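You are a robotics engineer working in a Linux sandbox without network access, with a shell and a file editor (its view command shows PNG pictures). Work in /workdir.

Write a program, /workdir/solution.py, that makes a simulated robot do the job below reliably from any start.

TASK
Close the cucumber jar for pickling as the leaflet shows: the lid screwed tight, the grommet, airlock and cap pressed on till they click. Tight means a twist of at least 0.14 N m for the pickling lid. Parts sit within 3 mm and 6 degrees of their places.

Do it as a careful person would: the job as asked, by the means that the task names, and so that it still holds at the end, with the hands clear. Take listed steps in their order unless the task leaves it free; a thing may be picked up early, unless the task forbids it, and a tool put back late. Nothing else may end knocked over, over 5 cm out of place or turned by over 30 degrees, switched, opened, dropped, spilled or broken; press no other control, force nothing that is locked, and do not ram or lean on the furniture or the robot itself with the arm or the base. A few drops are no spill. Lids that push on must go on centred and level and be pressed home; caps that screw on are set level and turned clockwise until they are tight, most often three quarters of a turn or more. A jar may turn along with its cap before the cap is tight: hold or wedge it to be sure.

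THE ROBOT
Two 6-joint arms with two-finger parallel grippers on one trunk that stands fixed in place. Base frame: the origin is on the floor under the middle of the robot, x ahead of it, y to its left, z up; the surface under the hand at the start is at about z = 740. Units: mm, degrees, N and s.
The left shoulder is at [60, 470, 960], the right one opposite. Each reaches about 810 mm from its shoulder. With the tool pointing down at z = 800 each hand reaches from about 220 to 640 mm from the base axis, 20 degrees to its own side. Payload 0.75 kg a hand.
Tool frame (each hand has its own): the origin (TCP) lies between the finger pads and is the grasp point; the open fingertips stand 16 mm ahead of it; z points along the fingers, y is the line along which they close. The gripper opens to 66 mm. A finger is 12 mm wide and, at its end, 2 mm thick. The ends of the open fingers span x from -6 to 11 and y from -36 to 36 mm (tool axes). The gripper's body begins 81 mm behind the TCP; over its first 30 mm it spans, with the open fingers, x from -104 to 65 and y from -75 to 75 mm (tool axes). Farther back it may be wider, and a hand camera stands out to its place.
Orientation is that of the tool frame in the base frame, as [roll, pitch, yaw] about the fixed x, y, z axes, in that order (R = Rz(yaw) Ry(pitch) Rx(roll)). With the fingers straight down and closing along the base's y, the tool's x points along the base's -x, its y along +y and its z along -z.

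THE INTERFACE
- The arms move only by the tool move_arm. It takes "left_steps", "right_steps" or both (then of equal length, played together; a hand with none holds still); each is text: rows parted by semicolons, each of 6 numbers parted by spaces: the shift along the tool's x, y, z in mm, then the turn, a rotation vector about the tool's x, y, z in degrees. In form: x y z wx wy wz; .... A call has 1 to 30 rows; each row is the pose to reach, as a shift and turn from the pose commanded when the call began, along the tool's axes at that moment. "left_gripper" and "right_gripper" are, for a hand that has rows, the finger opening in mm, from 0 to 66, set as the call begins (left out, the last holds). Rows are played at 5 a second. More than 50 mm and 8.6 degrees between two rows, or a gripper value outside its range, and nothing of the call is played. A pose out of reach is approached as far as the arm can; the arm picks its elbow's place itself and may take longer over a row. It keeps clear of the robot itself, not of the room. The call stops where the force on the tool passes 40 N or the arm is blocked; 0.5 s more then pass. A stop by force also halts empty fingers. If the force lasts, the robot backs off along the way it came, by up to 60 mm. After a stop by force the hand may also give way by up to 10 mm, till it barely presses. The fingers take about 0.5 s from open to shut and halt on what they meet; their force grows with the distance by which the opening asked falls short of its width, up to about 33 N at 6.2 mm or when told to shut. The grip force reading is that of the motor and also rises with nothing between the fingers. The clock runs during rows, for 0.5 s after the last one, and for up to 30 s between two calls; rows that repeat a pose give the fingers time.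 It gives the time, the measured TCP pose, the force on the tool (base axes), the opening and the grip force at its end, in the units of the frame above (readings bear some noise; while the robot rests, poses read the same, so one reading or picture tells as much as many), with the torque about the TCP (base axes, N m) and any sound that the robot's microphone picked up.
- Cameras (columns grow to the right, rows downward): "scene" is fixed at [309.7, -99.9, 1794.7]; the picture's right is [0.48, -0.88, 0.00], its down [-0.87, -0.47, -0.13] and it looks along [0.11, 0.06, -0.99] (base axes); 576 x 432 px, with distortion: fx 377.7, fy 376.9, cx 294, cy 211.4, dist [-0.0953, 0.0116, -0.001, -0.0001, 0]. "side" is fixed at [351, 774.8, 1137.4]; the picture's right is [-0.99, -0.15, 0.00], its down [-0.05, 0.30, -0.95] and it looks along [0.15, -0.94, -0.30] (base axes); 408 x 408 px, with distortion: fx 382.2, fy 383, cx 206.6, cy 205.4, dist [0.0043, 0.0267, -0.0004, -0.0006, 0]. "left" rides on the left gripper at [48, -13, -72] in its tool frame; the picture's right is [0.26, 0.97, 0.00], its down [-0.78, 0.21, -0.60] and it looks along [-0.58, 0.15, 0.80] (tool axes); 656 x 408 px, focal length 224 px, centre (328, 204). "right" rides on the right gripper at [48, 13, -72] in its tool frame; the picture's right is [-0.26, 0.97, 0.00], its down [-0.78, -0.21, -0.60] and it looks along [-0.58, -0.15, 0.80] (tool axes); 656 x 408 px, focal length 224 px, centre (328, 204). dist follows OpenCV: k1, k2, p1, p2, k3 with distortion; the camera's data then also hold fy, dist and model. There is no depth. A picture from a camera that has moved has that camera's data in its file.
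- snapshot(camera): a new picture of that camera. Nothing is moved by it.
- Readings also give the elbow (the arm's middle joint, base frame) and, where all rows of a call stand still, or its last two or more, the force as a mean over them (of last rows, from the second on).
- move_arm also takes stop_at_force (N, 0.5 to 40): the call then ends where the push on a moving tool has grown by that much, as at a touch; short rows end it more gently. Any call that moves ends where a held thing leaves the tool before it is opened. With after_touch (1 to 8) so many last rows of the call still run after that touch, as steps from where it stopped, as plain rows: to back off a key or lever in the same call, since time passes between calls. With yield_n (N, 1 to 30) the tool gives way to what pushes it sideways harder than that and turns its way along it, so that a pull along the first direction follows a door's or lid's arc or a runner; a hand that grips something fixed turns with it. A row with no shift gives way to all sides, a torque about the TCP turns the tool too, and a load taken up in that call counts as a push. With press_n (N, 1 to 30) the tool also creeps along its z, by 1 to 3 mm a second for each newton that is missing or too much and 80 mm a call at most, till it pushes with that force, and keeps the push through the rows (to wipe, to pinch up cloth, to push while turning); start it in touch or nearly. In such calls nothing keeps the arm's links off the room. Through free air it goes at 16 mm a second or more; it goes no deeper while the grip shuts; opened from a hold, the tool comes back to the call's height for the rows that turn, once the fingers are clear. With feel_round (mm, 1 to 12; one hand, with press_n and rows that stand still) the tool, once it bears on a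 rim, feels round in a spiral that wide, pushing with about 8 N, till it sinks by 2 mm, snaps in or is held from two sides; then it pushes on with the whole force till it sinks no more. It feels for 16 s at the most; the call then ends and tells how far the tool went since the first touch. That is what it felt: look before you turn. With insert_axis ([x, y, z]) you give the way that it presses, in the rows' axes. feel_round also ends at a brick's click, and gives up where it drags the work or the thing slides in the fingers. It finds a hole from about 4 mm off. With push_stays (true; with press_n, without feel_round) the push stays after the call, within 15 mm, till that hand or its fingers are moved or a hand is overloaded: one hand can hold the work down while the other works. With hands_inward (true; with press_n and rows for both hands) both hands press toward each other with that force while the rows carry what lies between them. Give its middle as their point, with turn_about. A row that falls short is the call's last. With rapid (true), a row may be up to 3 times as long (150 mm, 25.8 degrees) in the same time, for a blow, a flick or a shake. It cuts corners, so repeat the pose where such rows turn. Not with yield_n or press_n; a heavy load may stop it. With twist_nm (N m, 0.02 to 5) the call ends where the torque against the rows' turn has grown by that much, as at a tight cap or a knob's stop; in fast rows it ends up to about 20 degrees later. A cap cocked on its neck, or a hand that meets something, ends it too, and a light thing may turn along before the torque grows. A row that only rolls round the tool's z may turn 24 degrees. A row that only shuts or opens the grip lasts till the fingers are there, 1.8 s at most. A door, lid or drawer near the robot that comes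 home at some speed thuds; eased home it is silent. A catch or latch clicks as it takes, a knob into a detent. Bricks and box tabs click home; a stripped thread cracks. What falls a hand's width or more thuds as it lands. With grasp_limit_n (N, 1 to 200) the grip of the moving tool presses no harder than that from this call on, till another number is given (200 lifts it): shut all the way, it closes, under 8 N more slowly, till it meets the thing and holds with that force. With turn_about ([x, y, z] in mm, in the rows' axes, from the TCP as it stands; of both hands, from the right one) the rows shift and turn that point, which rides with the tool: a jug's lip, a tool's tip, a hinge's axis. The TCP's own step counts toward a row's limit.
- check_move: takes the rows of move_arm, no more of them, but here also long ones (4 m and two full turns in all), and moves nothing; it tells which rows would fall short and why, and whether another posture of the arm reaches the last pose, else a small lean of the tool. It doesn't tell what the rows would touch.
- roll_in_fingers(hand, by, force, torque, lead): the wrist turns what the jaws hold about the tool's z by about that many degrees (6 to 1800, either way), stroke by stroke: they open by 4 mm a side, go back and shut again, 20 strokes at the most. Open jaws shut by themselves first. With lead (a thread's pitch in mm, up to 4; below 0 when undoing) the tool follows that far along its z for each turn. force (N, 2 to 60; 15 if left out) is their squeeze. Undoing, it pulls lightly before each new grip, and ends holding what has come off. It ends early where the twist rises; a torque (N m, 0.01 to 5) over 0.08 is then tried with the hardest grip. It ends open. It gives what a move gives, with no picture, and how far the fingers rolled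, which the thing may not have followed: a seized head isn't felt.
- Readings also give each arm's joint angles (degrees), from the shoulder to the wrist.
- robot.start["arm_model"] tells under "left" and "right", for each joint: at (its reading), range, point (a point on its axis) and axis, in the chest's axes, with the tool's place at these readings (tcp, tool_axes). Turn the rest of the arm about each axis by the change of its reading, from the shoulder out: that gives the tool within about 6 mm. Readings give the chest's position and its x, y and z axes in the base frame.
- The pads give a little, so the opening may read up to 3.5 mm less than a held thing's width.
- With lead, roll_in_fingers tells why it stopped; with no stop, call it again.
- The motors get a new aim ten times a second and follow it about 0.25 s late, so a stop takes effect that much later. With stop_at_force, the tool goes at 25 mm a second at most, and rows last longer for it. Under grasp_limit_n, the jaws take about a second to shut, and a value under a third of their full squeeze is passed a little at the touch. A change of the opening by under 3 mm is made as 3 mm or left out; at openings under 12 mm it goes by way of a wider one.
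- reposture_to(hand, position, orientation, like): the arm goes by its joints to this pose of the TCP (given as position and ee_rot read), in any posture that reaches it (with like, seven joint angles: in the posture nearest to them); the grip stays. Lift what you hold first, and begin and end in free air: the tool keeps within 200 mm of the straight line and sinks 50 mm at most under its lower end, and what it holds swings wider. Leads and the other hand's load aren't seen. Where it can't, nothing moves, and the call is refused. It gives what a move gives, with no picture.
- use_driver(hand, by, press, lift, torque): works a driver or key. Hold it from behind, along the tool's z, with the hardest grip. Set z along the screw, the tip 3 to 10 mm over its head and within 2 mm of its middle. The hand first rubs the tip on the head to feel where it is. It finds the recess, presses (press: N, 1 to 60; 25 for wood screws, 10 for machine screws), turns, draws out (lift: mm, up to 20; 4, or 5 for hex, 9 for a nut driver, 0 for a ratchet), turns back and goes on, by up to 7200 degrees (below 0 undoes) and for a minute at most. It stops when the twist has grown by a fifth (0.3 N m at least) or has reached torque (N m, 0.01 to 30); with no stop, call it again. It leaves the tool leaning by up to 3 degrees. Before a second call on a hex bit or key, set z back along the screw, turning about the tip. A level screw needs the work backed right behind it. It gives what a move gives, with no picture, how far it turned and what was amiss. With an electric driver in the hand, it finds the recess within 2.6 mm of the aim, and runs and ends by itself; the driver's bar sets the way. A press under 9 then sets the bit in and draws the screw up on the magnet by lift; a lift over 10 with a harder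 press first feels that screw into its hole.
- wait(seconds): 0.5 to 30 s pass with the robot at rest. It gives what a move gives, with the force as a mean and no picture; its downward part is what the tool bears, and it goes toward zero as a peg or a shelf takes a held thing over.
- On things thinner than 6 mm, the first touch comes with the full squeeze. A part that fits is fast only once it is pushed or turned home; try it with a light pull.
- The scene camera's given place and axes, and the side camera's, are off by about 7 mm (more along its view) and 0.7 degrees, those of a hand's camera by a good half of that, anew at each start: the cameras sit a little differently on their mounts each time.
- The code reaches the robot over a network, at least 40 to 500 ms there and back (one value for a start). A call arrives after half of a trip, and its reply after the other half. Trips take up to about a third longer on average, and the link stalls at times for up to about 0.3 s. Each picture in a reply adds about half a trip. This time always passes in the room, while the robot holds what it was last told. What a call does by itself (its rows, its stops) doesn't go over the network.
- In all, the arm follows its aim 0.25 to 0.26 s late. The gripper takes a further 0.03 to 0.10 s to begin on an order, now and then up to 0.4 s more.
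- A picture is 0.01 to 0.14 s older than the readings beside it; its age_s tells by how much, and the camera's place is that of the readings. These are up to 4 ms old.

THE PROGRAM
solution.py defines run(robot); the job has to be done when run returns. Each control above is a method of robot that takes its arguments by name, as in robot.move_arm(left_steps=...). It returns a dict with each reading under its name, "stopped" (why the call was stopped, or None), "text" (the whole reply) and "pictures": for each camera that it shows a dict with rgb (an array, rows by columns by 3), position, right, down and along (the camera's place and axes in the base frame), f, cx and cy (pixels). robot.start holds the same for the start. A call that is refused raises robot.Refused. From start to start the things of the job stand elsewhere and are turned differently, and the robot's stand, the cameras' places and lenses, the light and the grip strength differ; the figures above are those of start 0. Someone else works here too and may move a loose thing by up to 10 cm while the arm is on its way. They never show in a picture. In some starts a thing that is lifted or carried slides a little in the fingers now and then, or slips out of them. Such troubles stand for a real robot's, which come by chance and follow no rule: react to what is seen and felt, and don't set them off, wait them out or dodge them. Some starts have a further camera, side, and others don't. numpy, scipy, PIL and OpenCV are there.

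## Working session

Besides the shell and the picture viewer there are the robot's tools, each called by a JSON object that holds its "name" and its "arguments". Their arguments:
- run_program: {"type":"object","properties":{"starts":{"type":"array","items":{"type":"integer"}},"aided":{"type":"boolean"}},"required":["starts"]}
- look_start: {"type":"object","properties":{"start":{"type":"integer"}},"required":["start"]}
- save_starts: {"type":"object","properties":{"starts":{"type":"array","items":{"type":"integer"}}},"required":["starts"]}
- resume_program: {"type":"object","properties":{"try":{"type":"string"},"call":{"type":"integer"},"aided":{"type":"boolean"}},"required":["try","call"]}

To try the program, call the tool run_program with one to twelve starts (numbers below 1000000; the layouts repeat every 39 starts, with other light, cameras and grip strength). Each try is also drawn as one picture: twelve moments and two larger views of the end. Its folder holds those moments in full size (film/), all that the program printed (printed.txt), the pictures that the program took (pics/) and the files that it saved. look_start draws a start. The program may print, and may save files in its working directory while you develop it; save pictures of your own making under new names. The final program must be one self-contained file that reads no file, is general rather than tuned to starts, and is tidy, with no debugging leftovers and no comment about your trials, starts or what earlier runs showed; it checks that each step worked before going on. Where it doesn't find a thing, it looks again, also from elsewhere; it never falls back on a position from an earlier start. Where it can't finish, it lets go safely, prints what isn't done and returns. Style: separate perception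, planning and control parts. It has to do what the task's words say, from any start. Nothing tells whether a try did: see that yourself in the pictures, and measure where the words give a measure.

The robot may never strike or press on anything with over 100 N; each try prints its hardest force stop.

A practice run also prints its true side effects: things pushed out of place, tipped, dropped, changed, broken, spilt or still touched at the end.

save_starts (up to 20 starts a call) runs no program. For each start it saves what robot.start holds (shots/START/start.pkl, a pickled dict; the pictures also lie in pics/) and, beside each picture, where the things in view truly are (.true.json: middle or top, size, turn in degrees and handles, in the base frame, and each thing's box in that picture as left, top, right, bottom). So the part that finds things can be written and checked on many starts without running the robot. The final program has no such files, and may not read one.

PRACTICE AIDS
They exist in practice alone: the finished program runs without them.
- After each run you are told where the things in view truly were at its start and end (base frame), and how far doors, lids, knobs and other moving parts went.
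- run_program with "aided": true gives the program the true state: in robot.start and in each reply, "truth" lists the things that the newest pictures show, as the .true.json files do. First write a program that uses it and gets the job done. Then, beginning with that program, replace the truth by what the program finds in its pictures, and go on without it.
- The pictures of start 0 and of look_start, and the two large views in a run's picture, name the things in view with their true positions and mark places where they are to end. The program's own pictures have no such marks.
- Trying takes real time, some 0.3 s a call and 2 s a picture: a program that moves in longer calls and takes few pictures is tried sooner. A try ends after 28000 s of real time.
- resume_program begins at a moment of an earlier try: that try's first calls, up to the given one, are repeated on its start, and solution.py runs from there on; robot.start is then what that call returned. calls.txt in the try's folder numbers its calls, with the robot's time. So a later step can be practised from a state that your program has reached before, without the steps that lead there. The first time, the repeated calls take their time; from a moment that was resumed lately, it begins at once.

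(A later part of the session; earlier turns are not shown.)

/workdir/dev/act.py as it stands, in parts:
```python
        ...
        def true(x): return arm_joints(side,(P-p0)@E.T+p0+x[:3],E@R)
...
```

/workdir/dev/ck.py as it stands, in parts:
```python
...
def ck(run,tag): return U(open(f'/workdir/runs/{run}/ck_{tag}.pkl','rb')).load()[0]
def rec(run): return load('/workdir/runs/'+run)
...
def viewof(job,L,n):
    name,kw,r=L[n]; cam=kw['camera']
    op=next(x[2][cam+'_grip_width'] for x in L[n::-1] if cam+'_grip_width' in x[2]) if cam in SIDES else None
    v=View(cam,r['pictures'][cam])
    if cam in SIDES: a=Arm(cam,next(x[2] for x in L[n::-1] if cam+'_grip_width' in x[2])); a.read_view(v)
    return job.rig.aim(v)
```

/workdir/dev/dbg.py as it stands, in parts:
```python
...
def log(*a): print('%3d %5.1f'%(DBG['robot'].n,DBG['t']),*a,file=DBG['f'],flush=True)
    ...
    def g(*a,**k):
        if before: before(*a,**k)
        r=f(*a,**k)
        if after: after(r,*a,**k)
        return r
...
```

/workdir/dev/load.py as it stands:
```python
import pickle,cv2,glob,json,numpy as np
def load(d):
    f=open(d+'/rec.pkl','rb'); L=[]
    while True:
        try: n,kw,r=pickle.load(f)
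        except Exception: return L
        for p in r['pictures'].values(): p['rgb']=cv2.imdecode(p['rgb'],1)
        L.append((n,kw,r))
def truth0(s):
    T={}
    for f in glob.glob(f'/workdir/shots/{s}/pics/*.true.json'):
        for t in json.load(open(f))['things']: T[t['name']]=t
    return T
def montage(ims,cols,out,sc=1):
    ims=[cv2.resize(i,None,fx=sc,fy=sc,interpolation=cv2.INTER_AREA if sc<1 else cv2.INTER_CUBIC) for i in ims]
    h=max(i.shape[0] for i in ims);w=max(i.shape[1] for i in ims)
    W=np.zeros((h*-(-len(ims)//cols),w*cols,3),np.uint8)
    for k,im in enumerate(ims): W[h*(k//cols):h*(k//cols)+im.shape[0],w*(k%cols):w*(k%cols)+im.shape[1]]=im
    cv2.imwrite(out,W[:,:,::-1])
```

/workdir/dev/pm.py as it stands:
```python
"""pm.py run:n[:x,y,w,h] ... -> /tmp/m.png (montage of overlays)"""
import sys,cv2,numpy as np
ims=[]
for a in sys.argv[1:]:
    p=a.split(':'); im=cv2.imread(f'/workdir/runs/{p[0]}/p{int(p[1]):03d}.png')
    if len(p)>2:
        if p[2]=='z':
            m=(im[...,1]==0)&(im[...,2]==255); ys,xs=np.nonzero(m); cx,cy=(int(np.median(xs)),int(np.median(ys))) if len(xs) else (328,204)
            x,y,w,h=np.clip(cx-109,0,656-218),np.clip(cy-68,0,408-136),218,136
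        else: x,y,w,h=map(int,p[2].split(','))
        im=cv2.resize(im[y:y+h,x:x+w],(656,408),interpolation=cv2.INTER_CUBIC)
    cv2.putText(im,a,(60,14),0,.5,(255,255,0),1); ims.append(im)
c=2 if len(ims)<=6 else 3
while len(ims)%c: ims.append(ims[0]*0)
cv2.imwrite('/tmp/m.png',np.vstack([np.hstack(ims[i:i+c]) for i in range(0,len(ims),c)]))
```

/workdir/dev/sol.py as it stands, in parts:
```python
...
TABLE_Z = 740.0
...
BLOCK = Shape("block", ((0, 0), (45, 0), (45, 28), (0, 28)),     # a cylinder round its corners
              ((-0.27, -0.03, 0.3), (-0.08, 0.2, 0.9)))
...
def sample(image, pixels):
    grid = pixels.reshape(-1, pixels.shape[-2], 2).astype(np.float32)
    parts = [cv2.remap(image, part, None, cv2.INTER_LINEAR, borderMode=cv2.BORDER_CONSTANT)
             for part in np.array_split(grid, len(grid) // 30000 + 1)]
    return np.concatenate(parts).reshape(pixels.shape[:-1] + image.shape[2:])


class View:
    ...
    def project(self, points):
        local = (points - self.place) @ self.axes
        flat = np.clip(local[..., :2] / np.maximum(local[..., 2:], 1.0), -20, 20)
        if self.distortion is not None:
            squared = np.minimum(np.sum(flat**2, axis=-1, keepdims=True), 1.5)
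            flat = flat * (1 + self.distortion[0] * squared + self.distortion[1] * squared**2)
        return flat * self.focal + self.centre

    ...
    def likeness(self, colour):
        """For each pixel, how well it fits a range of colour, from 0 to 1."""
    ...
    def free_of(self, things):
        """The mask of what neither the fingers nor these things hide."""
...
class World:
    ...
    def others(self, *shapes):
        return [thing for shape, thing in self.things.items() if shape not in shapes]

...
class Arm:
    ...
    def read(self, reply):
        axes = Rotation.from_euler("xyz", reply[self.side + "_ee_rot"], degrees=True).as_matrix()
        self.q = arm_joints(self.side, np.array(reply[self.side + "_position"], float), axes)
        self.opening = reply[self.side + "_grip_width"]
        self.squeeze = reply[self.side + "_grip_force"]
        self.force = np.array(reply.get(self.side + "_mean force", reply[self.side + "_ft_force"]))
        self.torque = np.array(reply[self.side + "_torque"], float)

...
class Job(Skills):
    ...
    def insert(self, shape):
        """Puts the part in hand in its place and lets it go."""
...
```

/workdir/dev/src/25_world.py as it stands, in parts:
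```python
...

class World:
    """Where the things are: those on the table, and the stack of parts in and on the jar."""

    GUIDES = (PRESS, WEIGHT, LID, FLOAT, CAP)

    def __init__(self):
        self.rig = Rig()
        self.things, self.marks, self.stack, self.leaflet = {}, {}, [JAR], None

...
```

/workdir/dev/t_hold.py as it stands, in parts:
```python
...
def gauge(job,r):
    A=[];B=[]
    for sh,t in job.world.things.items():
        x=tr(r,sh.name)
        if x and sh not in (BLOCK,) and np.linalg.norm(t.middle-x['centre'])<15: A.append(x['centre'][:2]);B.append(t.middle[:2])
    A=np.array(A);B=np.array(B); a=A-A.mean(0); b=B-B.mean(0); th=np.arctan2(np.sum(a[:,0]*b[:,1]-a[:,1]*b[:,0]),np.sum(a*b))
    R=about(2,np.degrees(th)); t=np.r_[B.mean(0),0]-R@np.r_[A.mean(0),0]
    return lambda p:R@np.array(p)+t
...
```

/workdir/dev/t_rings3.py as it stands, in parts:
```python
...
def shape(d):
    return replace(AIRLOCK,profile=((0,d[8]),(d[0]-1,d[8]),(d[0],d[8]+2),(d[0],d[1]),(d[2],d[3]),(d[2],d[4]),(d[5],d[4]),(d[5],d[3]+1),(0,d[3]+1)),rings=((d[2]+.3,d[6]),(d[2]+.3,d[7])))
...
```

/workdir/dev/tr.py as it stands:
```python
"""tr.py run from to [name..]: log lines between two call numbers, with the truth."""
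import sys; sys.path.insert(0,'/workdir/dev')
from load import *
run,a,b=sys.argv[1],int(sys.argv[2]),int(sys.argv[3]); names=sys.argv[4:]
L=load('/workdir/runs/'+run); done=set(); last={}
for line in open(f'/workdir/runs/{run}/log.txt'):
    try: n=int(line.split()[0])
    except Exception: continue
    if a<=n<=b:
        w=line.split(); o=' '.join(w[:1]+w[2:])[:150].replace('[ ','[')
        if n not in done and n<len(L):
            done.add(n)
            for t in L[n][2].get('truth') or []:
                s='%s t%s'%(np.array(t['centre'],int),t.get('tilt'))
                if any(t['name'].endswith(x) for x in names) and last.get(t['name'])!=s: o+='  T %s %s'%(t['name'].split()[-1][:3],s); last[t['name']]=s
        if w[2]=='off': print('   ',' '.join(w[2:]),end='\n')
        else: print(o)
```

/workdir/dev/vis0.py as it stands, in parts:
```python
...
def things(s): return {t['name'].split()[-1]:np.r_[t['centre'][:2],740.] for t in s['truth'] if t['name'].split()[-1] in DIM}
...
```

View /tmp/m.png

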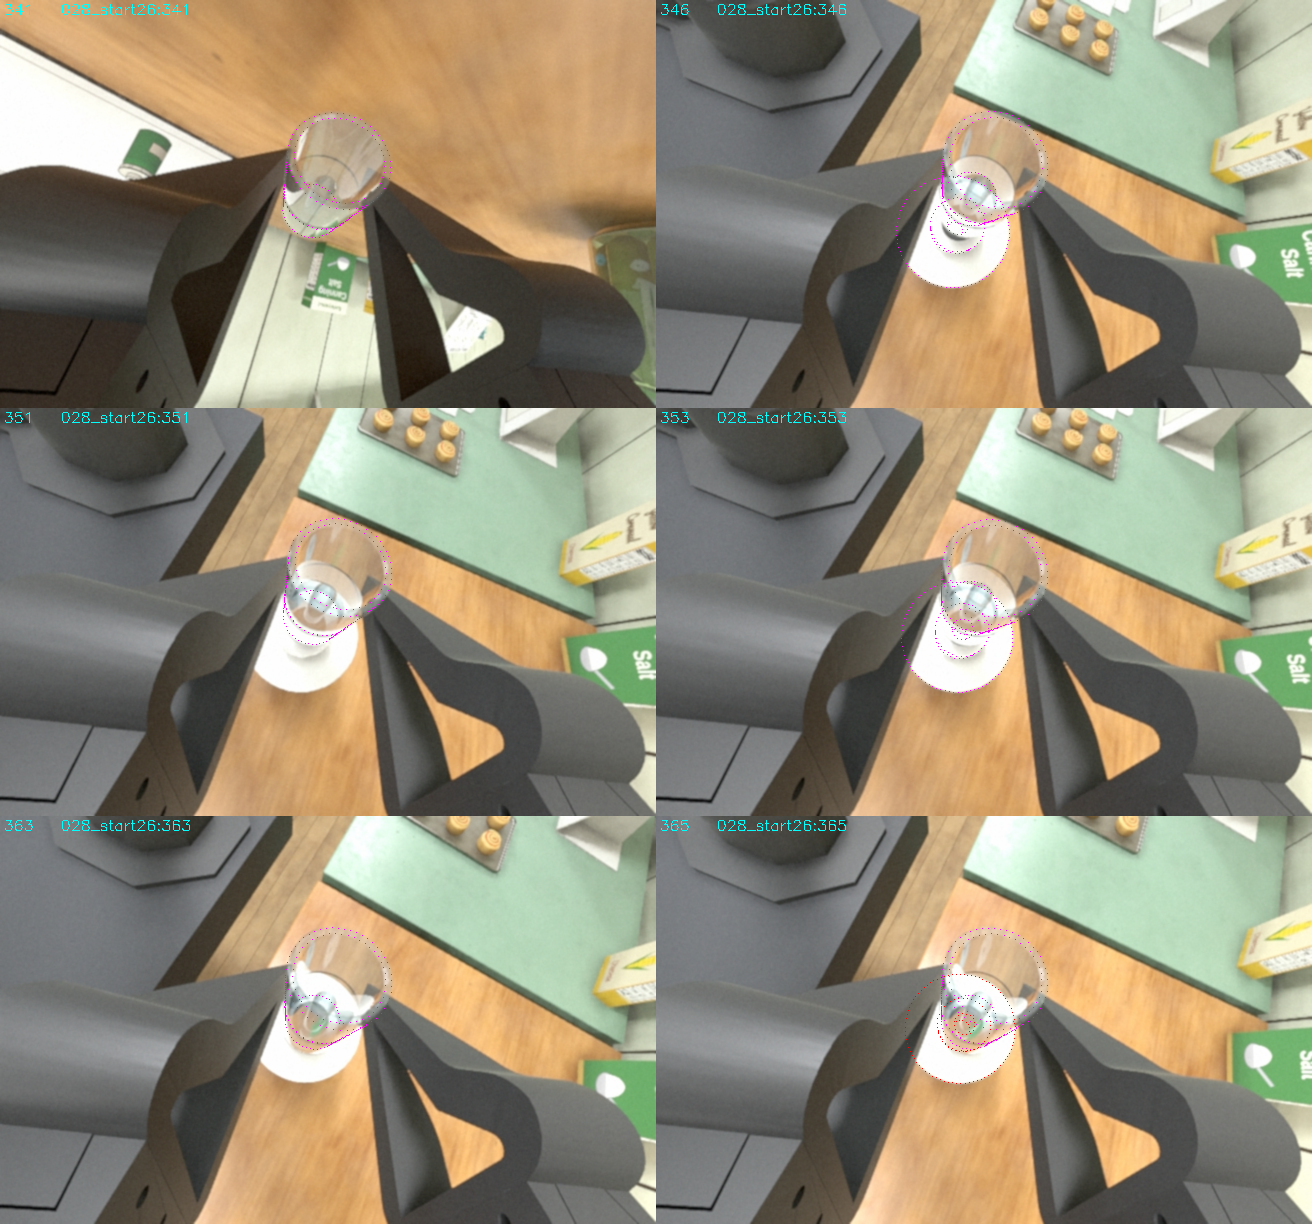

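```bash
cd /workdir && cat > dev/t_stat.py <<'E'
"""t_stat.py part run-prefix..: picks and lowering tries of one part."""
import sys,glob,re
part=sys.argv[1]
for d in sorted(x for p in sys.argv[2:] for x in glob.glob(f'/workdir/runs/{p}*')):
    try: lines=[l.split() for l in open(d+'/log.txt')]
    except Exception: continue
    on=False; o=''
    for w in lines:
        if len(w)<3: continue
        if w[2]=='CHECKPOINT': on=w[3]==part
        if not on: continue
        if w[2]=='PICK': o+=' %s%s'%(w[4][0],w[6])
        if w[2]=='LOWERED': o+='+' if w[3]=='True' else '-'
        if w[2]=='TROUBLE': o+='!'
        if w[2]=='DROP': o+='D'
        if w[2]=='SLID' and float(w[-2])>2.5: o+='(%s)'%w[-2]
    if o: print(d.split('/')[-1],o[:150])
E
python3 dev/t_stat.py airlock 020 021 026 027 028; ls -la runs/02[1678]*/rec.pkl | awk '{print $5/1e6, $9}' | tr '\n' ' '
```

```text
020_start0  r-63+
020_start1  r42+
020_start2  l54! l54(3.6)+
020_start4  r42+
020_start5  r54! r54! r42! r42! r42! r42!!
020_start6  r-81+
020_start7  r-90 l54+
021_start10  r-72+
021_start11  l-63+
021_start12  r-81+
021_start13  r-63+
021_start14  r48-+
021_start8  r-63+
021_start9  r-99 l54+
026_start18  r42+
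026_start21  r-81 l48(5.9)-+
026_start25  r90 r54+
027_start15  r63!! r12! r12! r18! r18! r24!!
027_start16  r42+
027_start17  r72+
027_start19  r48+
027_start20  r42+
027_start21  r63+
027_start22  r81+
027_start25  r90 l48+
028_start24  r42D!! r42! r-54+
028_start26  l63D!! l-54-(7.2)-(3.7)----!------!------!------!-(21.6)---(5.5)-+
028_start29 !!!!!!!
028_start30  r-132D!!!!!!!!
028_start31  r-63D!! r90!!!!!!
39.2845 runs/021_start11/rec.pkl 31.2075 runs/021_start12/rec.pkl 31.6107 runs/021_start13/rec.pkl 32.6189 runs/021_start14/rec.pkl 29.4546 runs/021_start15/rec.pkl 30.765 runs/021_start8/rec.pkl 30.3872 runs/021_start9/rec.pkl 13.0859 runs/026_start15/rec.pkl 12.8033 runs/026_start16/rec.pkl 12.9936 runs/026_start17/rec.pkl 30.3761 runs/026_start18/rec.pkl 16.7967 runs/026_start19/rec.pkl 13.7919 runs/026_start20/rec.pkl 37.4537 runs/026_start21/rec.pkl 14.3865 runs/026_start22/rec.pkl 15.1238 runs/026_start23/rec.pkl 14.4493 runs/026_start24/rec.pkl 19.6519 runs/026_start26/rec.pkl 37.7419 runs/027_start15/rec.pkl 31.938 runs/027_start16/rec.pkl 24.5645 runs/027_start17/rec.pkl 30.2188 runs/027_start19/rec.pkl 29.7341 runs/027_start20/rec.pkl 31.288 runs/027_start21/rec.pkl 34.3087 runs/027_start22/rec.pkl 37.3554 runs/027_start25/rec.pkl 20.4121 runs/028_start23/rec.pkl 31.0583 runs/028_start28/rec.pkl 37.8585 runs/028_start29/rec.pkl 26.9175 runs/028_start30/rec.pkl 37.119 runs/028_start31/rec.pkl 
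```

```bash
cd /workdir && for s in 23:weight 27:lid 28:lid; do r=028_start${s%:*}; echo == $r; sed -n "/CHECKPOINT ${s#*:}/,\$p" runs/$r/log.txt | grep "TROUBLE\|PICK\|SLID\|LOWERED\|DROP\|IDENT\|HELD\|SET_DOWN\|fit p" | cut -c1-130 | head -24; done
```

```text
== 028_start23
 72 131.3 PICK weight left tilt 6 head 335 cost 1.3 [325.3 310.4 756.8]
 75 139.9     fit p75 weight 0.93/1.00/1.00 d [ 0.3  0.4 -0.2] 0.0 deg foot [325.6 310.8 739.8] 
 75 139.9     fit p75 weight 0.93/1.00/1.00 d [ 0.1  0.1 -0.1] 0.0 deg foot [325.4 310.8 739.9] 
 77 142.4     fit p77 weight 0.86/0.88/0.91 d [ 0.4 -0.7 -0. ] 0.0 deg foot [325.7 310.2 739.9] 
 79 146.4 HELD [-0.   0.  -0.1] [-0.11 -0.   -0.99]
 81 148.1     fit p81 weight 0.91/0.62/0.92 d [ 0.5 -0.2 -0.1] 0.9 deg foot [325.8 311.4 796. ] 
 81 148.1 DROP weight [394. 184. 898.]
 84 153.8 TROUBLE the arm did not get there: the held thing left the tool (practice)
 86 156.9 TROUBLE the weight has slipped out of the fingers
 88 158.8     fit p88 weight 0.48/0.83/1.00 d [-3.7 -4.7  0.4] 4.3 deg foot [388.3 172.1 774.4] BAD
 88 158.8 IDENT weight 1 ('lean 133 head 72', array([393.2, 183.1, 761.9]))
 92 165.6 IDENT weight 2 None
 94 171.2     fit p88 weight 0.42/0.74/1.00 d [ 0.9 -4.6 -0.1] 1.5 deg foot [389.7 183.3 773.8] BAD
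 94 171.2 IDENT weight 2 ('lean 133 head -17', array([392.7, 174.3, 762.4]))
 98 179.8 IDENT weight 2 ('lean 133 head -38', array([399.7, 169.5, 762. ]))
 98 179.8 TROUBLE no grasp brings the weight to the jar
102 191.5     fit p102 weight 0.48/0.61/0.95 d [-4.2  7.7 -0.1] 0.4 deg foot [391.5 179.7 773.9] BAD
102 191.5 IDENT weight 1 ('lean 0 head 0', array([394.9, 178.1, 756. ]))
106 198.3 IDENT weight 2 ('lean 133 head -81', array([396.1, 175.3, 761.8]))
106 198.3 TROUBLE no grasp brings the weight to the jar
110 210.1     fit p110 weight 0.38/0.78/1.00 d [ 0.  -0.5  0. ] 2.1 deg foot [389.4 173.3 774. ] BAD
110 210.1 IDENT weight 1 ('lean 133 head 82', array([392.3, 183.4, 761.2]))
114 216.9 IDENT weight 2 ('lean 133 head -23', array([386.1, 180.5, 761.3]))
114 216.9 TROUBLE no grasp brings the weight to the jar
== 028_start27
131 199.0 PICK lid left tilt 42 head 355 cost 3.8 [561.1  72.9 757.8]
134 208.5     fit p134 lid 0.89/0.93/1.00 d [0.1 0.  0.4] 0.0 deg foot [561.2  72.9 740.4] 
134 208.5     fit p134 lid 0.88/0.93/1.00 d [-0.1 -0.   0.3] 0.0 deg foot [561.1  72.9 740.3] 
137 212.8     fit p137 lid 0.76/0.87/0.89 d [0.1 0.4 0.2] 0.0 deg foot [561.2  73.3 740.4] 
140 218.0 HELD [-0.8  0.   0.3] [-0.66 -0.   -0.75]
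142 219.5     fit p142 lid 0.79/0.64/0.76 d [ 0.1 -0.   0. ] 0.3 deg foot [561.7  76.2 791.7] 
142 219.5     fit p142 lid 0.85/0.64/0.76 d [ 0.1 -0.  -0.1] 0.6 deg foot [561.8  76.2 791.6] 
142 219.5     fit p142 lid 0.79/0.64/0.76 d [ 0.1 -0.   0. ] 0.3 deg foot [561.7  76.2 791.7] 
142 219.5 DROP lid [453. -54. 970.]
145 225.5 TROUBLE the arm did not get there: the held thing left the tool (practice)
147 228.3 TROUBLE the lid has slipped out of the fingers
157 244.7     fit p149 lid 0.26/0.88/0.95 d [-0.6 -0.8 -0.3] 0.0 deg foot [ 483.4 -120.8  739.7] BAD
159 248.1     fit p149 lid 0.26/0.88/0.95 d [-0.6 -0.8 -0.3] 0.0 deg foot [ 483.4 -120.8  739.7] BAD
162 254.5     fit p149 lid 0.24/0.94/0.81 d [0.3 0.1 0.2] 0.0 deg foot [ 488.3 -107.9  740.2] BAD
166 260.9 IDENT lid 2 None
168 264.1     fit p149 lid 0.33/0.94/0.76 d [-6.6 -0.9 -0. ] 0.0 deg foot [ 481.4 -104.9  740. ] BAD
170 267.1     fit p149 lid 0.33/0.94/0.76 d [-6.6 -0.9 -0. ] 0.0 deg foot [ 481.4 -104.9  740. ] BAD
172 271.5     fit p149 lid 0.29/0.95/0.77 d [-7.7 -5.1  0.1] 0.0 deg foot [ 476.3 -105.1  740.1] BAD
176 278.7 IDENT lid 2 None
178 282.5     fit p149 lid 0.29/0.95/0.77 d [-7.7 -5.1  0.1] 0.0 deg foot [ 476.3 -105.1  740.1] BAD
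182 289.3 IDENT lid 2 None
184 294.4     fit p149 lid 0.29/0.95/0.77 d [-7.7 -5.1  0.1] 0.0 deg foot [ 476.3 -105.1  740.1] BAD
188 302.5 IDENT lid 2 None
188 302.5 TROUBLE the lid is nowhere to be seen
== 028_start28
152 214.8 PICK lid left tilt -6 head 335 cost 0.9 [357.4 355.4 757.8]
154 218.5     fit p154 lid 0.94/0.98/1.00 d [-0.1  0.4  0.2] 0.0 deg foot [357.3 355.7 740.2] 
154 218.5     fit p154 lid 0.94/0.98/1.00 d [-0.1  0.2  0.2] 0.0 deg foot [357.3 355.8 740.2] 
156 220.7     fit p156 lid 0.82/0.91/1.00 d [0.3 0.1 0.1] 0.0 deg foot [357.6 355.9 740.3] 
162 228.7 HELD [-2.   0.  -2.6] [ 0.11  0.   -0.99]
164 230.2     fit p164 lid 0.88/0.68/1.00 d [-0.1 -0.1 -0. ] 0.4 deg foot [360.7 353.4 798.3] 
164 230.2     fit p164 lid 0.87/0.68/1.00 d [-0.1 -0.1 -0. ] 0.5 deg foot [360.7 353.4 798.3] 
164 230.2     fit p164 lid 0.87/0.68/1.00 d [-0.1 -0.1 -0.1] 0.5 deg foot [360.7 353.4 798.3] 
164 230.2 DROP lid [361. 270. 942.]
167 236.0 TROUBLE the arm did not get there: the held thing left the tool (practice)
169 238.8 TROUBLE the lid has slipped out of the fingers
171 240.8     fit p171 lid 0.49/0.94/0.90 d [-7.3 -3.9 -0.2] 0.0 deg foot [380.7 192.1 739.8] BAD
173 244.4     fit p171 lid 0.49/0.94/0.90 d [-7.3 -3.9 -0.2] 0.0 deg foot [380.7 192.1 739.8] BAD
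177 251.6 IDENT lid 2 None
179 255.4     fit p171 lid 0.48/0.94/0.90 d [ 0.8 -3.7 -0. ] 0.0 deg foot [380.8 192.3 740. ] BAD
183 262.1 IDENT lid 2 ('lean 0 head 0', array([372.7, 190. , 760.3]))
183 262.1 PICK lid left tilt -18 head 5 cost 1.5 [372.7 190.  760.3]
185 266.8     fit p185 lid 0.46/0.99/0.90 d [ 1.1 10.6 -0.7] 0.0 deg foot [373.8 200.7 741.8] BAD
185 266.8 TROUBLE the lid is not where it was
189 275.1     fit p189 lid 0.45/1.00/1.00 d [-2.7 15.1 -0.3] 0.0 deg foot [377.3 191.1 739.7] BAD
191 280.2     fit p189 lid 0.50/1.00/1.00 d [-1.4 -0.8 -1. ] 0.0 deg foot [374.6 195.2 739. ] BAD
195 287.5 IDENT lid 2 ('lean 0 head 0', array([381.3, 201.6, 759.4]))
195 287.5 PICK lid left tilt 6 head 285 cost 1.1 [381.3 201.6 759.4]
197 290.9     fit p197 lid 0.42/0.98/0.89 d [ 1.2 -8.4  1.4] 0.0 deg foot [382.5 193.2 743. ] BAD
```

```bash
cd /workdir && python3 dev/pm.py 028_start23:96 028_start23:98 028_start27:164 028_start27:166 028_start28:181 028_start28:183; python3 dev/tr.py 028_start23 84 88 weight lid | grep " T " | cut -c60-; python3 dev/tr.py 028_start28 165 171 lid | grep " T " | cut -c60-
```

```text
 0.0 24.8  T wei [394 176 769] t26  T lid [393 114 758] t0
g 40.7 32.9  T lid [354 275 918] t1
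g 50.8 0.1 {'heard': 'thud'}  T lid [378 201 758] t179
```

View /tmp/m.png

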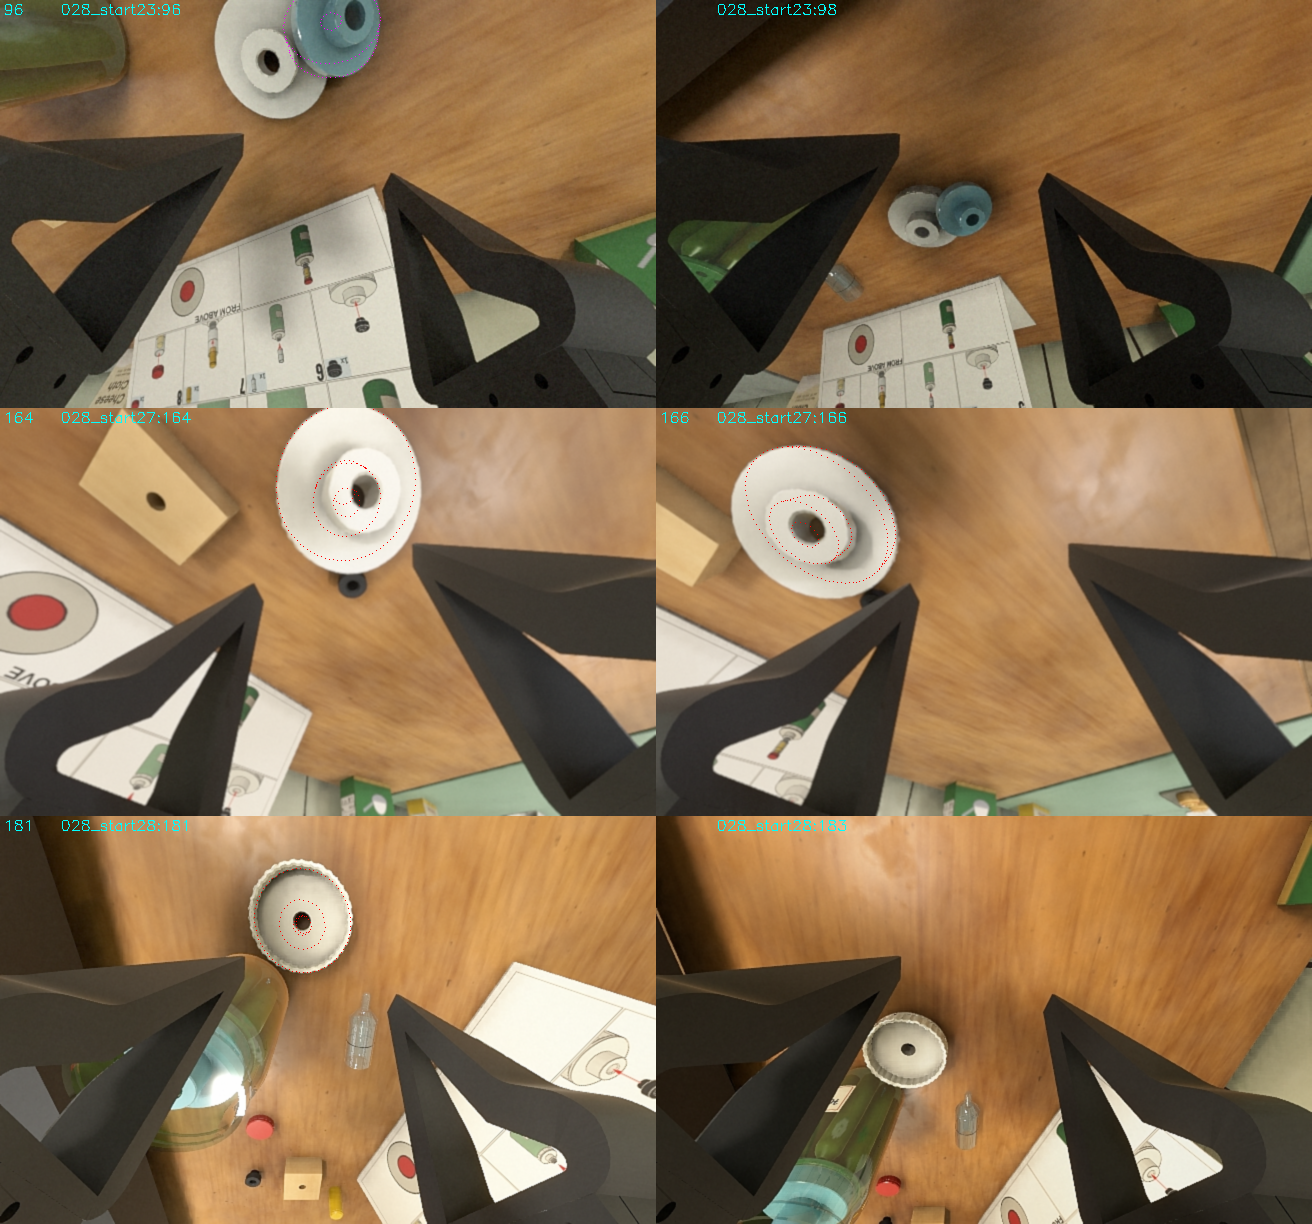

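```bash
cd /workdir && python3 -c "
import json
T=json.load(open('shots/29/pics/000_scene.true.json'))
print(type(T)); T=T['things'] if isinstance(T,dict) and 'things' in T else T
for t in (T if isinstance(T,list) else T.values()):
    print(str(t)[:330])
" | cut -c1-330 | head -14; cat dev/t_world.py dev/load.py | head -70; ls -d runs/*/rec.pkl | wc -l
```

```text
<class 'dict'>
{'name': 'cucumber jar', 'centre': [459.0, -72.0, 822.0], 'size': [94.0, 94.0, 165.0], 'yaw': -9.0, 'tilt': 0, 'foot_top_z': [740.0, 905.0], 'box': [294, 191, 333, 242]}
{'name': 'pickle press', 'centre': [481.0, 51.0, 759.0], 'size': [72.0, 72.0, 39.0], 'yaw': -52.0, 'tilt': 0, 'foot_top_z': [740.0, 779.0], 'box': [255, 200, 279, 227]}
{'name': 'pickling weight', 'centre': [585.0, -101.0, 757.0], 'size': [68.0, 65.0, 34.0], 'yaw': -8.0, 'tilt': 0, 'foot_top_z': [740.0, 774.0], 'box': [313, 168, 339, 193]}
{'name': 'airlock float', 'centre': [437.0, -171.0, 761.0], 'size': [23.0, 23.0, 42.0], 'yaw': -31.0, 'tilt': 0, 'foot_top_z': [740.0, 782.0], 'box': [345, 229, 354, 241]}
{'name': 'pickling lid', 'centre': [574.0, 270.0, 758.0], 'size': [93.0, 93.0, 36.0], 'yaw': 168.0, 'tilt': 0, 'foot_top_z': [740.0, 776.0], 'box': [170, 157, 206, 191]}
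{'name': 'grommet', 'centre': [579.0, -326.0, 748.0], 'size': [26.0, 26.0, 17.0], 'yaw': -168.0, 'tilt': 0, 'foot_top_z': [740.0, 757.0], 'box': [408, 183, 415, 193]}
{'name': 'airlock', 'centre': [567.0, -185.0, 757.0], 'size': [34.0, 34.0, 92.0], 'yaw': -105.0, 'tilt': 90, 'foot_top_z': [737.0, 777.0], 'box': [349, 169, 369, 204]}
{'name': 'airlock cap', 'centre': [416.0, -251.0, 746.0], 'size': [40.0, 40.0, 12.0], 'yaw': -142.0, 'tilt': 0, 'foot_top_z': [740.0, 752.0], 'box': [372, 240, 387, 254]}
{'name': 'airlock block', 'centre': [550.0, -250.0, 754.0], 'size': [70.0, 60.0, 28.0], 'yaw': -90.0, 'tilt': 0, 'foot_top_z': [740.0, 768.0], 'box': [367, 183, 389, 208]}
from t_survey import *
def build(V):
    w=World(); w.calibrate(V)
    for sh in (JAR,BLOCK,GROMMET,AIRLOCK):
        if not w.search(sh,V,level_axes(24)[:12] if sh is AIRLOCK else [UP]): print('missing',sh.name)
    w.leaflet=find_leaflet(V[-1],w.others()); return w
if __name__=='__main__':
  for s in sys.argv[1:]:
    V=views_of(load('runs/011_start'+s)); T=truth0(s); t0=time.time(); w=build(V); t1=time.time()
    A=np.array([w.things[sh].middle[:2] for sh in w.marks]); B=np.array([T[NAME[sh.name]]['centre'][:2] for sh in w.marks]); f,th=align(A,B)
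    print(s,'%.1fs'%(t1-t0),*[(sh.name,f(t.middle[:2])-T[NAME[sh.name]]['centre'][:2]) for sh,t in w.things.items() if sh not in w.marks],'yaw %.1f'%((bearing(w.things[AIRLOCK].axis)+th-T['airlock']['yaw'])%360),w.leaflet.foot,bearing(w.leaflet.away),w.leaflet.half_width)
    J=[w.fit(v,w.things[JAR],spread_of(3,.5)) for v in V]
    print('   jar',*['%.2f/%.2f/%.2f %s'%(j.support,j.visible,j.colour,(j.thing.foot-w.things[JAR].foot)[:2]) for j in J if j])
    w.rig.sightings=[]; pickle.dump(w,open(f'/tmp/w{s}.pkl','wb'))
import pickle,cv2,glob,json,numpy as np
def load(d):
    f=open(d+'/rec.pkl','rb'); L=[]
    while True:
        try: n,kw,r=pickle.load(f)
        except Exception: return L
        for p in r['pictures'].values(): p['rgb']=cv2.imdecode(p['rgb'],1)
        L.append((n,kw,r))
def truth0(s):
    T={}
    for f in glob.glob(f'/workdir/shots/{s}/pics/*.true.json'):
        for t in json.load(open(f))['things']: T[t['name']]=t
    return T
def montage(ims,cols,out,sc=1):
    ims=[cv2.resize(i,None,fx=sc,fy=sc,interpolation=cv2.INTER_AREA if sc<1 else cv2.INTER_CUBIC) for i in ims]
    h=max(i.shape[0] for i in ims);w=max(i.shape[1] for i in ims)
    W=np.zeros((h*-(-len(ims)//cols),w*cols,3),np.uint8)
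    for k,im in enumerate(ims): W[h*(k//cols):h*(k//cols)+im.shape[0],w*(k%cols):w*(k%cols)+im.shape[1]]=im
    cv2.imwrite(out,W[:,:,::-1])
70
```

```bash
cd /workdir && cp -r dev/src dev/src_ctx11 && cat dev/ed.py && cat > /tmp/blk.py <<'E'
import sys; sys.path.insert(0,'/workdir/dev')
from t_hold import *
import glob
ims=[]
for d in sorted(glob.glob('runs/02[0178]*/rec.pkl')):
    run=d.split('/')[1]
    try: job=ck(run,'press')
    except Exception as e: print(run,'no ck',str(e)[:50]); continue
    L=[]; f=open(d,'rb')
    for i in range(19):
        n,kw,r=pickle.load(f)
        for p in r['pictures'].values(): p['rgb']=cv2.imdecode(p['rgb'],1)
        L.append((n,kw,r))
    V=[viewof(job,L,i) for i in range(1,18) if L[i][0]=='snapshot']
    w=job.world; T=truth0(run.split('start')[1]); 
    if BLOCK not in w.things: print(run,'no block'); continue
    b=w.things[BLOCK]; g=gauge(job,{'truth':list(T.values())}); tb=T['airlock block']; c=g(tb['centre'])
    grid=b.foot+np.stack(np.meshgrid(*[np.arange(-80.,80,1.5)]*2,[28.]),-1)[:,:,0]
    seen=np.array([sample(v.free_of(w.others(BLOCK)),v.project(grid)) for v in V]); like=np.array([sample(v.likeness(BLOCK.colour),v.project(grid)) for v in V])
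    m=(seen*like).sum(0)/(seen.sum(0)+.1)
    top=cv2.morphologyEx((m>.6*np.percentile(m,90)).astype(np.uint8),cv2.MORPH_OPEN,np.ones((7,7)))
    n,lab,st,_=cv2.connectedComponentsWithStats(top); cells=grid[lab==1+np.argmax(st[1:,4])]
    (x,y),(a,bb),ang=cv2.minAreaRect(cells[:,:2].astype(np.float32))
    print(run,'old',(b.foot-c)[:2].round(),'new',(np.array([x,y])-c[:2]).round(),'%.0f %.0f'%(a,bb),'ang %.0f'%((ang-tb['yaw']+45)%90-45),'views %.1f p90 %.2f'%(seen[:,53,53].sum(),np.percentile(m,90)))
    ims.append(np.uint8(255*np.dstack([m,m,np.maximum(m,top*.5)])))
montage(ims,9,'/tmp/m.png',1.3)
E
python3 /tmp/blk.py
```

```text
def sub(path,old,new):
    path=path if '/' in path else {'G':'dev/src/10_geometry.py','T':'dev/src/15_parts.py','P':'dev/src/20_perception.py','W':'dev/src/25_world.py','L':'dev/src/30_planning.py','C':'dev/src/40_control.py','S':'dev/src/45_skills.py','J':'dev/src/50_job.py'}[path]
    s=open(path).read(); assert s.count(old)==1,(path,s.count(old),old[:70]); open(path,'w').write(s.replace(old,new))
020_start0 old [12. -4.] new [-0.  0.] 69 58 ang 0 views 6.0 p90 0.98
020_start1 old [9. 6.] new [0. 0.] 68 58 ang 0 views 5.0 p90 0.94
020_start2 old [10. -8.] new [0. 1.] 69 60 ang 0 views 7.0 p90 0.99
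020_start3 old [ 9. -2.] new [-1. -1.] 68 58 ang 0 views 6.0 p90 0.93
020_start4 old [ -1. -13.] new [-1. -1.] 69 58 ang 0 views 6.2 p90 0.98
020_start5 old [10. -2.] new [-1.  0.] 69 60 ang 0 views 7.0 p90 0.98
020_start6 old [ 8. -4.] new [-1. -0.] 69 58 ang 0 views 5.0 p90 0.98
020_start7 old [11. -5.] new [-1. -1.] 69 58 ang 0 views 8.0 p90 0.93
021_start11 old [ 9. -5.] new [-1. -2.] 68 58 ang 0 views 7.0 p90 0.98
021_start12 old [11. -7.] new [ 0. -0.] 69 60 ang 0 views 5.0 p90 0.98
021_start13 old [11.  1.] new [-0.  0.] 69 60 ang 0 views 5.0 p90 0.98
021_start14 old [ 9. -5.] new [-0. -0.] 68 58 ang 0 views 8.0 p90 0.97
021_start15 old [12. -4.] new [ 0. -2.] 69 58 ang 0 views 7.0 p90 0.98
021_start8 old [10. -2.] new [-1. -1.] 68 60 ang 0 views 5.0 p90 0.98
021_start9 old [12. -1.] new [-0.  0.] 69 58 ang 0 views 8.0 p90 0.99
027_start15 old [12. -4.] new [-0. -2.] 69 60 ang 0 views 7.0 p90 0.97
027_start16 old [11. -1.] new [-0.  0.] 69 60 ang 0 views 8.0 p90 0.93
027_start17 old [12.  0.] new [ 0. -0.] 69 58 ang 0 views 6.0 p90 0.98
027_start19 old [ -1. -10.] new [-1.  0.] 69 58 ang 0 views 7.0 p90 0.98
027_start20 old [10.  8.] new [-0. -1.] 68 58 ang 0 views 6.0 p90 0.95
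027_start21 old [11. -3.] new [-0.  1.] 60 69 ang 0 views 7.0 p90 0.98
027_start22 old [11. -3.] new [-0. -0.] 69 58 ang 0 views 7.0 p90 0.99
027_start25 old [11. -2.] new [-0. -1.] 69 60 ang 0 views 6.0 p90 0.91
028_start23 old [11. -2.] new [ 1. -1.] 69 58 ang 0 views 9.0 p90 0.99
028_start28 old [12. -4.] new [ 0. -0.] 69 58 ang 0 views 8.0 p90 0.98
028_start29 old [15. -1.] new [-0. -1.] 69 60 ang 0 views 3.0 p90 0.98
028_start30 old [10. -2.] new [ 0. -0.] 70 58 ang 0 views 8.0 p90 0.76
028_start31 old [ 9. -3.] new [-1. -0.] 69 58 ang 0 views 8.0 p90 0.99
```

```bash
cd /workdir && cat > /tmp/e1.py <<'E'
import sys; sys.path.insert(0,'/workdir/dev')
from ed import sub
s=open('dev/src/25_world.py').read()
head=s[:s.index('class World:')]
new='''BLOCK_COLOUR = ((-0.27, -0.03, 0.3), (-0.08, 0.2, 0.9))
BLOCK_HEIGHT = 28.0
LEAFLET_HEIGHT, LEAFLET_DEPTH, LEAFLET_LEAN = 268.0, 200.0, np.radians(28.0)


@dataclass(frozen=True)
class Obstacle:
    """A thing with flat faces: a point, their outward normals and how far they lie from it."""
    origin: np.ndarray
    normals: tuple
    offsets: tuple

    def distance(self, points):
        return np.max((points - self.origin) @ np.transpose(self.normals) - self.offsets, axis=-1)


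def largest_patch(views, colour, things, height, step):
    """Points of the largest patch of a colour at this height over the table, a step apart."""
    grid = np.stack(np.meshgrid(np.arange(200.0, 900, step), np.arange(-520.0, 520, step),
                                [TABLE_Z + height]), axis=-1)[:, :, 0]
    alike, seen = np.zeros((2, *grid.shape[:2]))
    for view in views:
        free, pixels = view.free_of(things), view.project(grid)
        alike += sample(view.likeness(colour) * free, pixels)
        seen += sample(free, pixels)
    mask = (alike > 0.5 * seen + 0.1 * (len(views) - 2)) & (alike > 0)
    mask = cv2.morphologyEx(mask.astype(np.uint8), cv2.MORPH_OPEN, np.ones((3, 3)))
    count, labels = cv2.connectedComponents(cv2.morphologyEx(mask, cv2.MORPH_CLOSE, np.ones((5, 5))))
    return max((grid[labels == label] for label in range(1, count)), key=len, default=[])
'''
open('/tmp/newhead.py','w').write(new)
E
grep -n "BLOCK\|leaflet\|LEAFLET" dev/src/*.py dev/dbg.py dev/mock.py dev/t_plan.py | cut -c1-170; cat dev/src/10_geometry.py | head -60
```

```text
dev/src/15_parts.py:53:BLOCK = Shape("block", ((0, 0), (45, 0), (45, 28), (0, 28)),     # a cylinder round its corners
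dev/src/25_world.py:3:    """The leaflet's foot line on the table: its middle and the way that the sheet leans."""
dev/src/25_world.py:9:def find_leaflet(view, things):
dev/src/25_world.py:37:        self.things, self.marks, self.stack, self.leaflet = {}, {}, [JAR], None
dev/src/25_world.py:119:        order = (BLOCK, JAR) + PARTS
dev/src/25_world.py:170:        if shape is BLOCK:
dev/src/30_planning.py:57:LEAFLET_HEIGHT, LEAFLET_DEPTH, LEAFLET_LEAN = 268.0, 200.0, np.radians(28.0)
dev/src/30_planning.py:79:def distance_to_leaflet(leaflet, points):
dev/src/30_planning.py:80:    axes = np.column_stack([leaflet.away, np.cross(UP, leaflet.away), UP])
dev/src/30_planning.py:81:    depth, across, height = np.moveaxis((points - leaflet.foot) @ axes, -1, 0)
dev/src/30_planning.py:82:    return np.maximum.reduce([height * np.sin(LEAFLET_LEAN) - depth * np.cos(LEAFLET_LEAN),
dev/src/30_planning.py:83:                              height - LEAFLET_HEIGHT, np.abs(across) - leaflet.half_width,
dev/src/30_planning.py:84:                              depth - LEAFLET_DEPTH])
dev/src/30_planning.py:187:        if self.world.leaflet:
dev/src/30_planning.py:188:            gaps.append(distance_to_leaflet(self.world.leaflet, points))
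dev/src/30_planning.py:266:        leaflet = self.world.leaflet
dev/src/30_planning.py:267:        if leaflet:
dev/src/30_planning.py:268:            room = np.minimum(room, (leaflet.foot[:2] - grid) @ leaflet.away[:2] - 10)
dev/src/45_skills.py:144:        for shape in (JAR, BLOCK) + PARTS:
dev/src/45_skills.py:148:        self.world.leaflet = find_leaflet(self.views["scene"], self.world.others())
dev/src/50_job.py:49:    """The leaflet's steps, each one checked and, if need be, done again."""
dev/src/50_job.py:283:        """Does what the leaflet asks once a part is in its place, and checks the outcome."""
dev/src/50_job.py:329:        """One step of the leaflet, taken up again from how things are after any trouble."""
dev/mock.py:5:NM={'cucumber jar':JAR,'pickle press':PRESS,'pickling weight':WEIGHT,'pickling lid':LID,'grommet':GROMMET,'airlock':AIRLOCK,'airlock float':FLOAT,'airlock c
dev/mock.py:15:        L=T.get('pickling leaflet'); aw=about(2,L['yaw']+90)[:,0] if L else None
dev/mock.py:16:        s.leaflet=Leaflet(np.r_[L['centre'][:2],740]-aw*75,aw,210.) if L else None
dev/mock.py:85:    w.things.update(M[0].things); w.leaflet=M[0].leaflet; M[0].planner=Planner(w); return True
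dev/mock.py:91:G["stem_contrast"]=lambda *a:0; World.calibrate=calibrate; World.sight=lambda *a,**k:None; World.adjust=lambda *a,**k:None; World.search=search; G['fit_out
dev/t_plan.py:6:    for sh in (JAR,BLOCK)+PARTS:
dev/t_plan.py:9:    t=T.get('pickling leaflet')
dev/t_plan.py:10:    if t: a=about(2,t['yaw']+90)[:,0]; w.leaflet=Leaflet(np.r_[t['centre'][:2],740]-98*a,a,214)
"""Closes the cucumber jar for pickling: press, weight, lid, grommet, airlock, float, cap.

The file has five parts: geometry, perception, planning, control and the job itself.
Lengths are in mm, angles in degrees, forces in N and torques in N m.
"""
import time
from contextlib import suppress
from copy import copy
from dataclasses import dataclass, field, replace
from functools import cache
from itertools import product

import cv2
import numpy as np
from scipy.linalg import block_diag
from scipy.spatial.transform import Rotation

# =============================================================================================
# Geometry: rotations, the arms and the parts
# =============================================================================================

UP = np.array([0.0, 0.0, 1.0])
LEVEL = np.array([1.0, 1.0, 0.0])
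SIDES = {"left": -1, "right": 1}
JOINT_MIN = np.array([-175.0, -104.0, 2.0, -175.0, -105.0, -175.0])
JOINT_MAX = np.array([175.0, 70.0, 178.0, 175.0, 126.0, 175.0])
UPPER_ARM = np.array([60.0, 0.0, 300.0])
FOREARM = 300.0
WRIST_TO_TCP = 199.7


class Trouble(Exception):
    """A step did not work out; the message says what was seen or felt."""


def unit(v):
    return v / np.maximum(np.linalg.norm(v, axis=-1, keepdims=True), 1e-9)


def level_length(v):
    return np.hypot(v[..., 0], v[..., 1])


def turn(rotvec):
    return Rotation.from_rotvec(rotvec, degrees=True).as_matrix()


def rotvec_of(matrix):
    return Rotation.from_matrix(matrix).as_rotvec(degrees=True)


def about(axis, angle):
    """Rotation matrices about the x (0), y (1) or z (2) axis, for one angle or many."""
    a = np.radians(angle)
    i, j = (axis + 1) % 3, (axis + 2) % 3
    m = np.zeros(np.shape(a) + (3, 3))
    m[..., axis, axis] = 1.0
    m[..., i, i] = m[..., j, j] = np.cos(a)
    m[..., j, i] = np.sin(a)
    m[..., i, j] = -np.sin(a)
```

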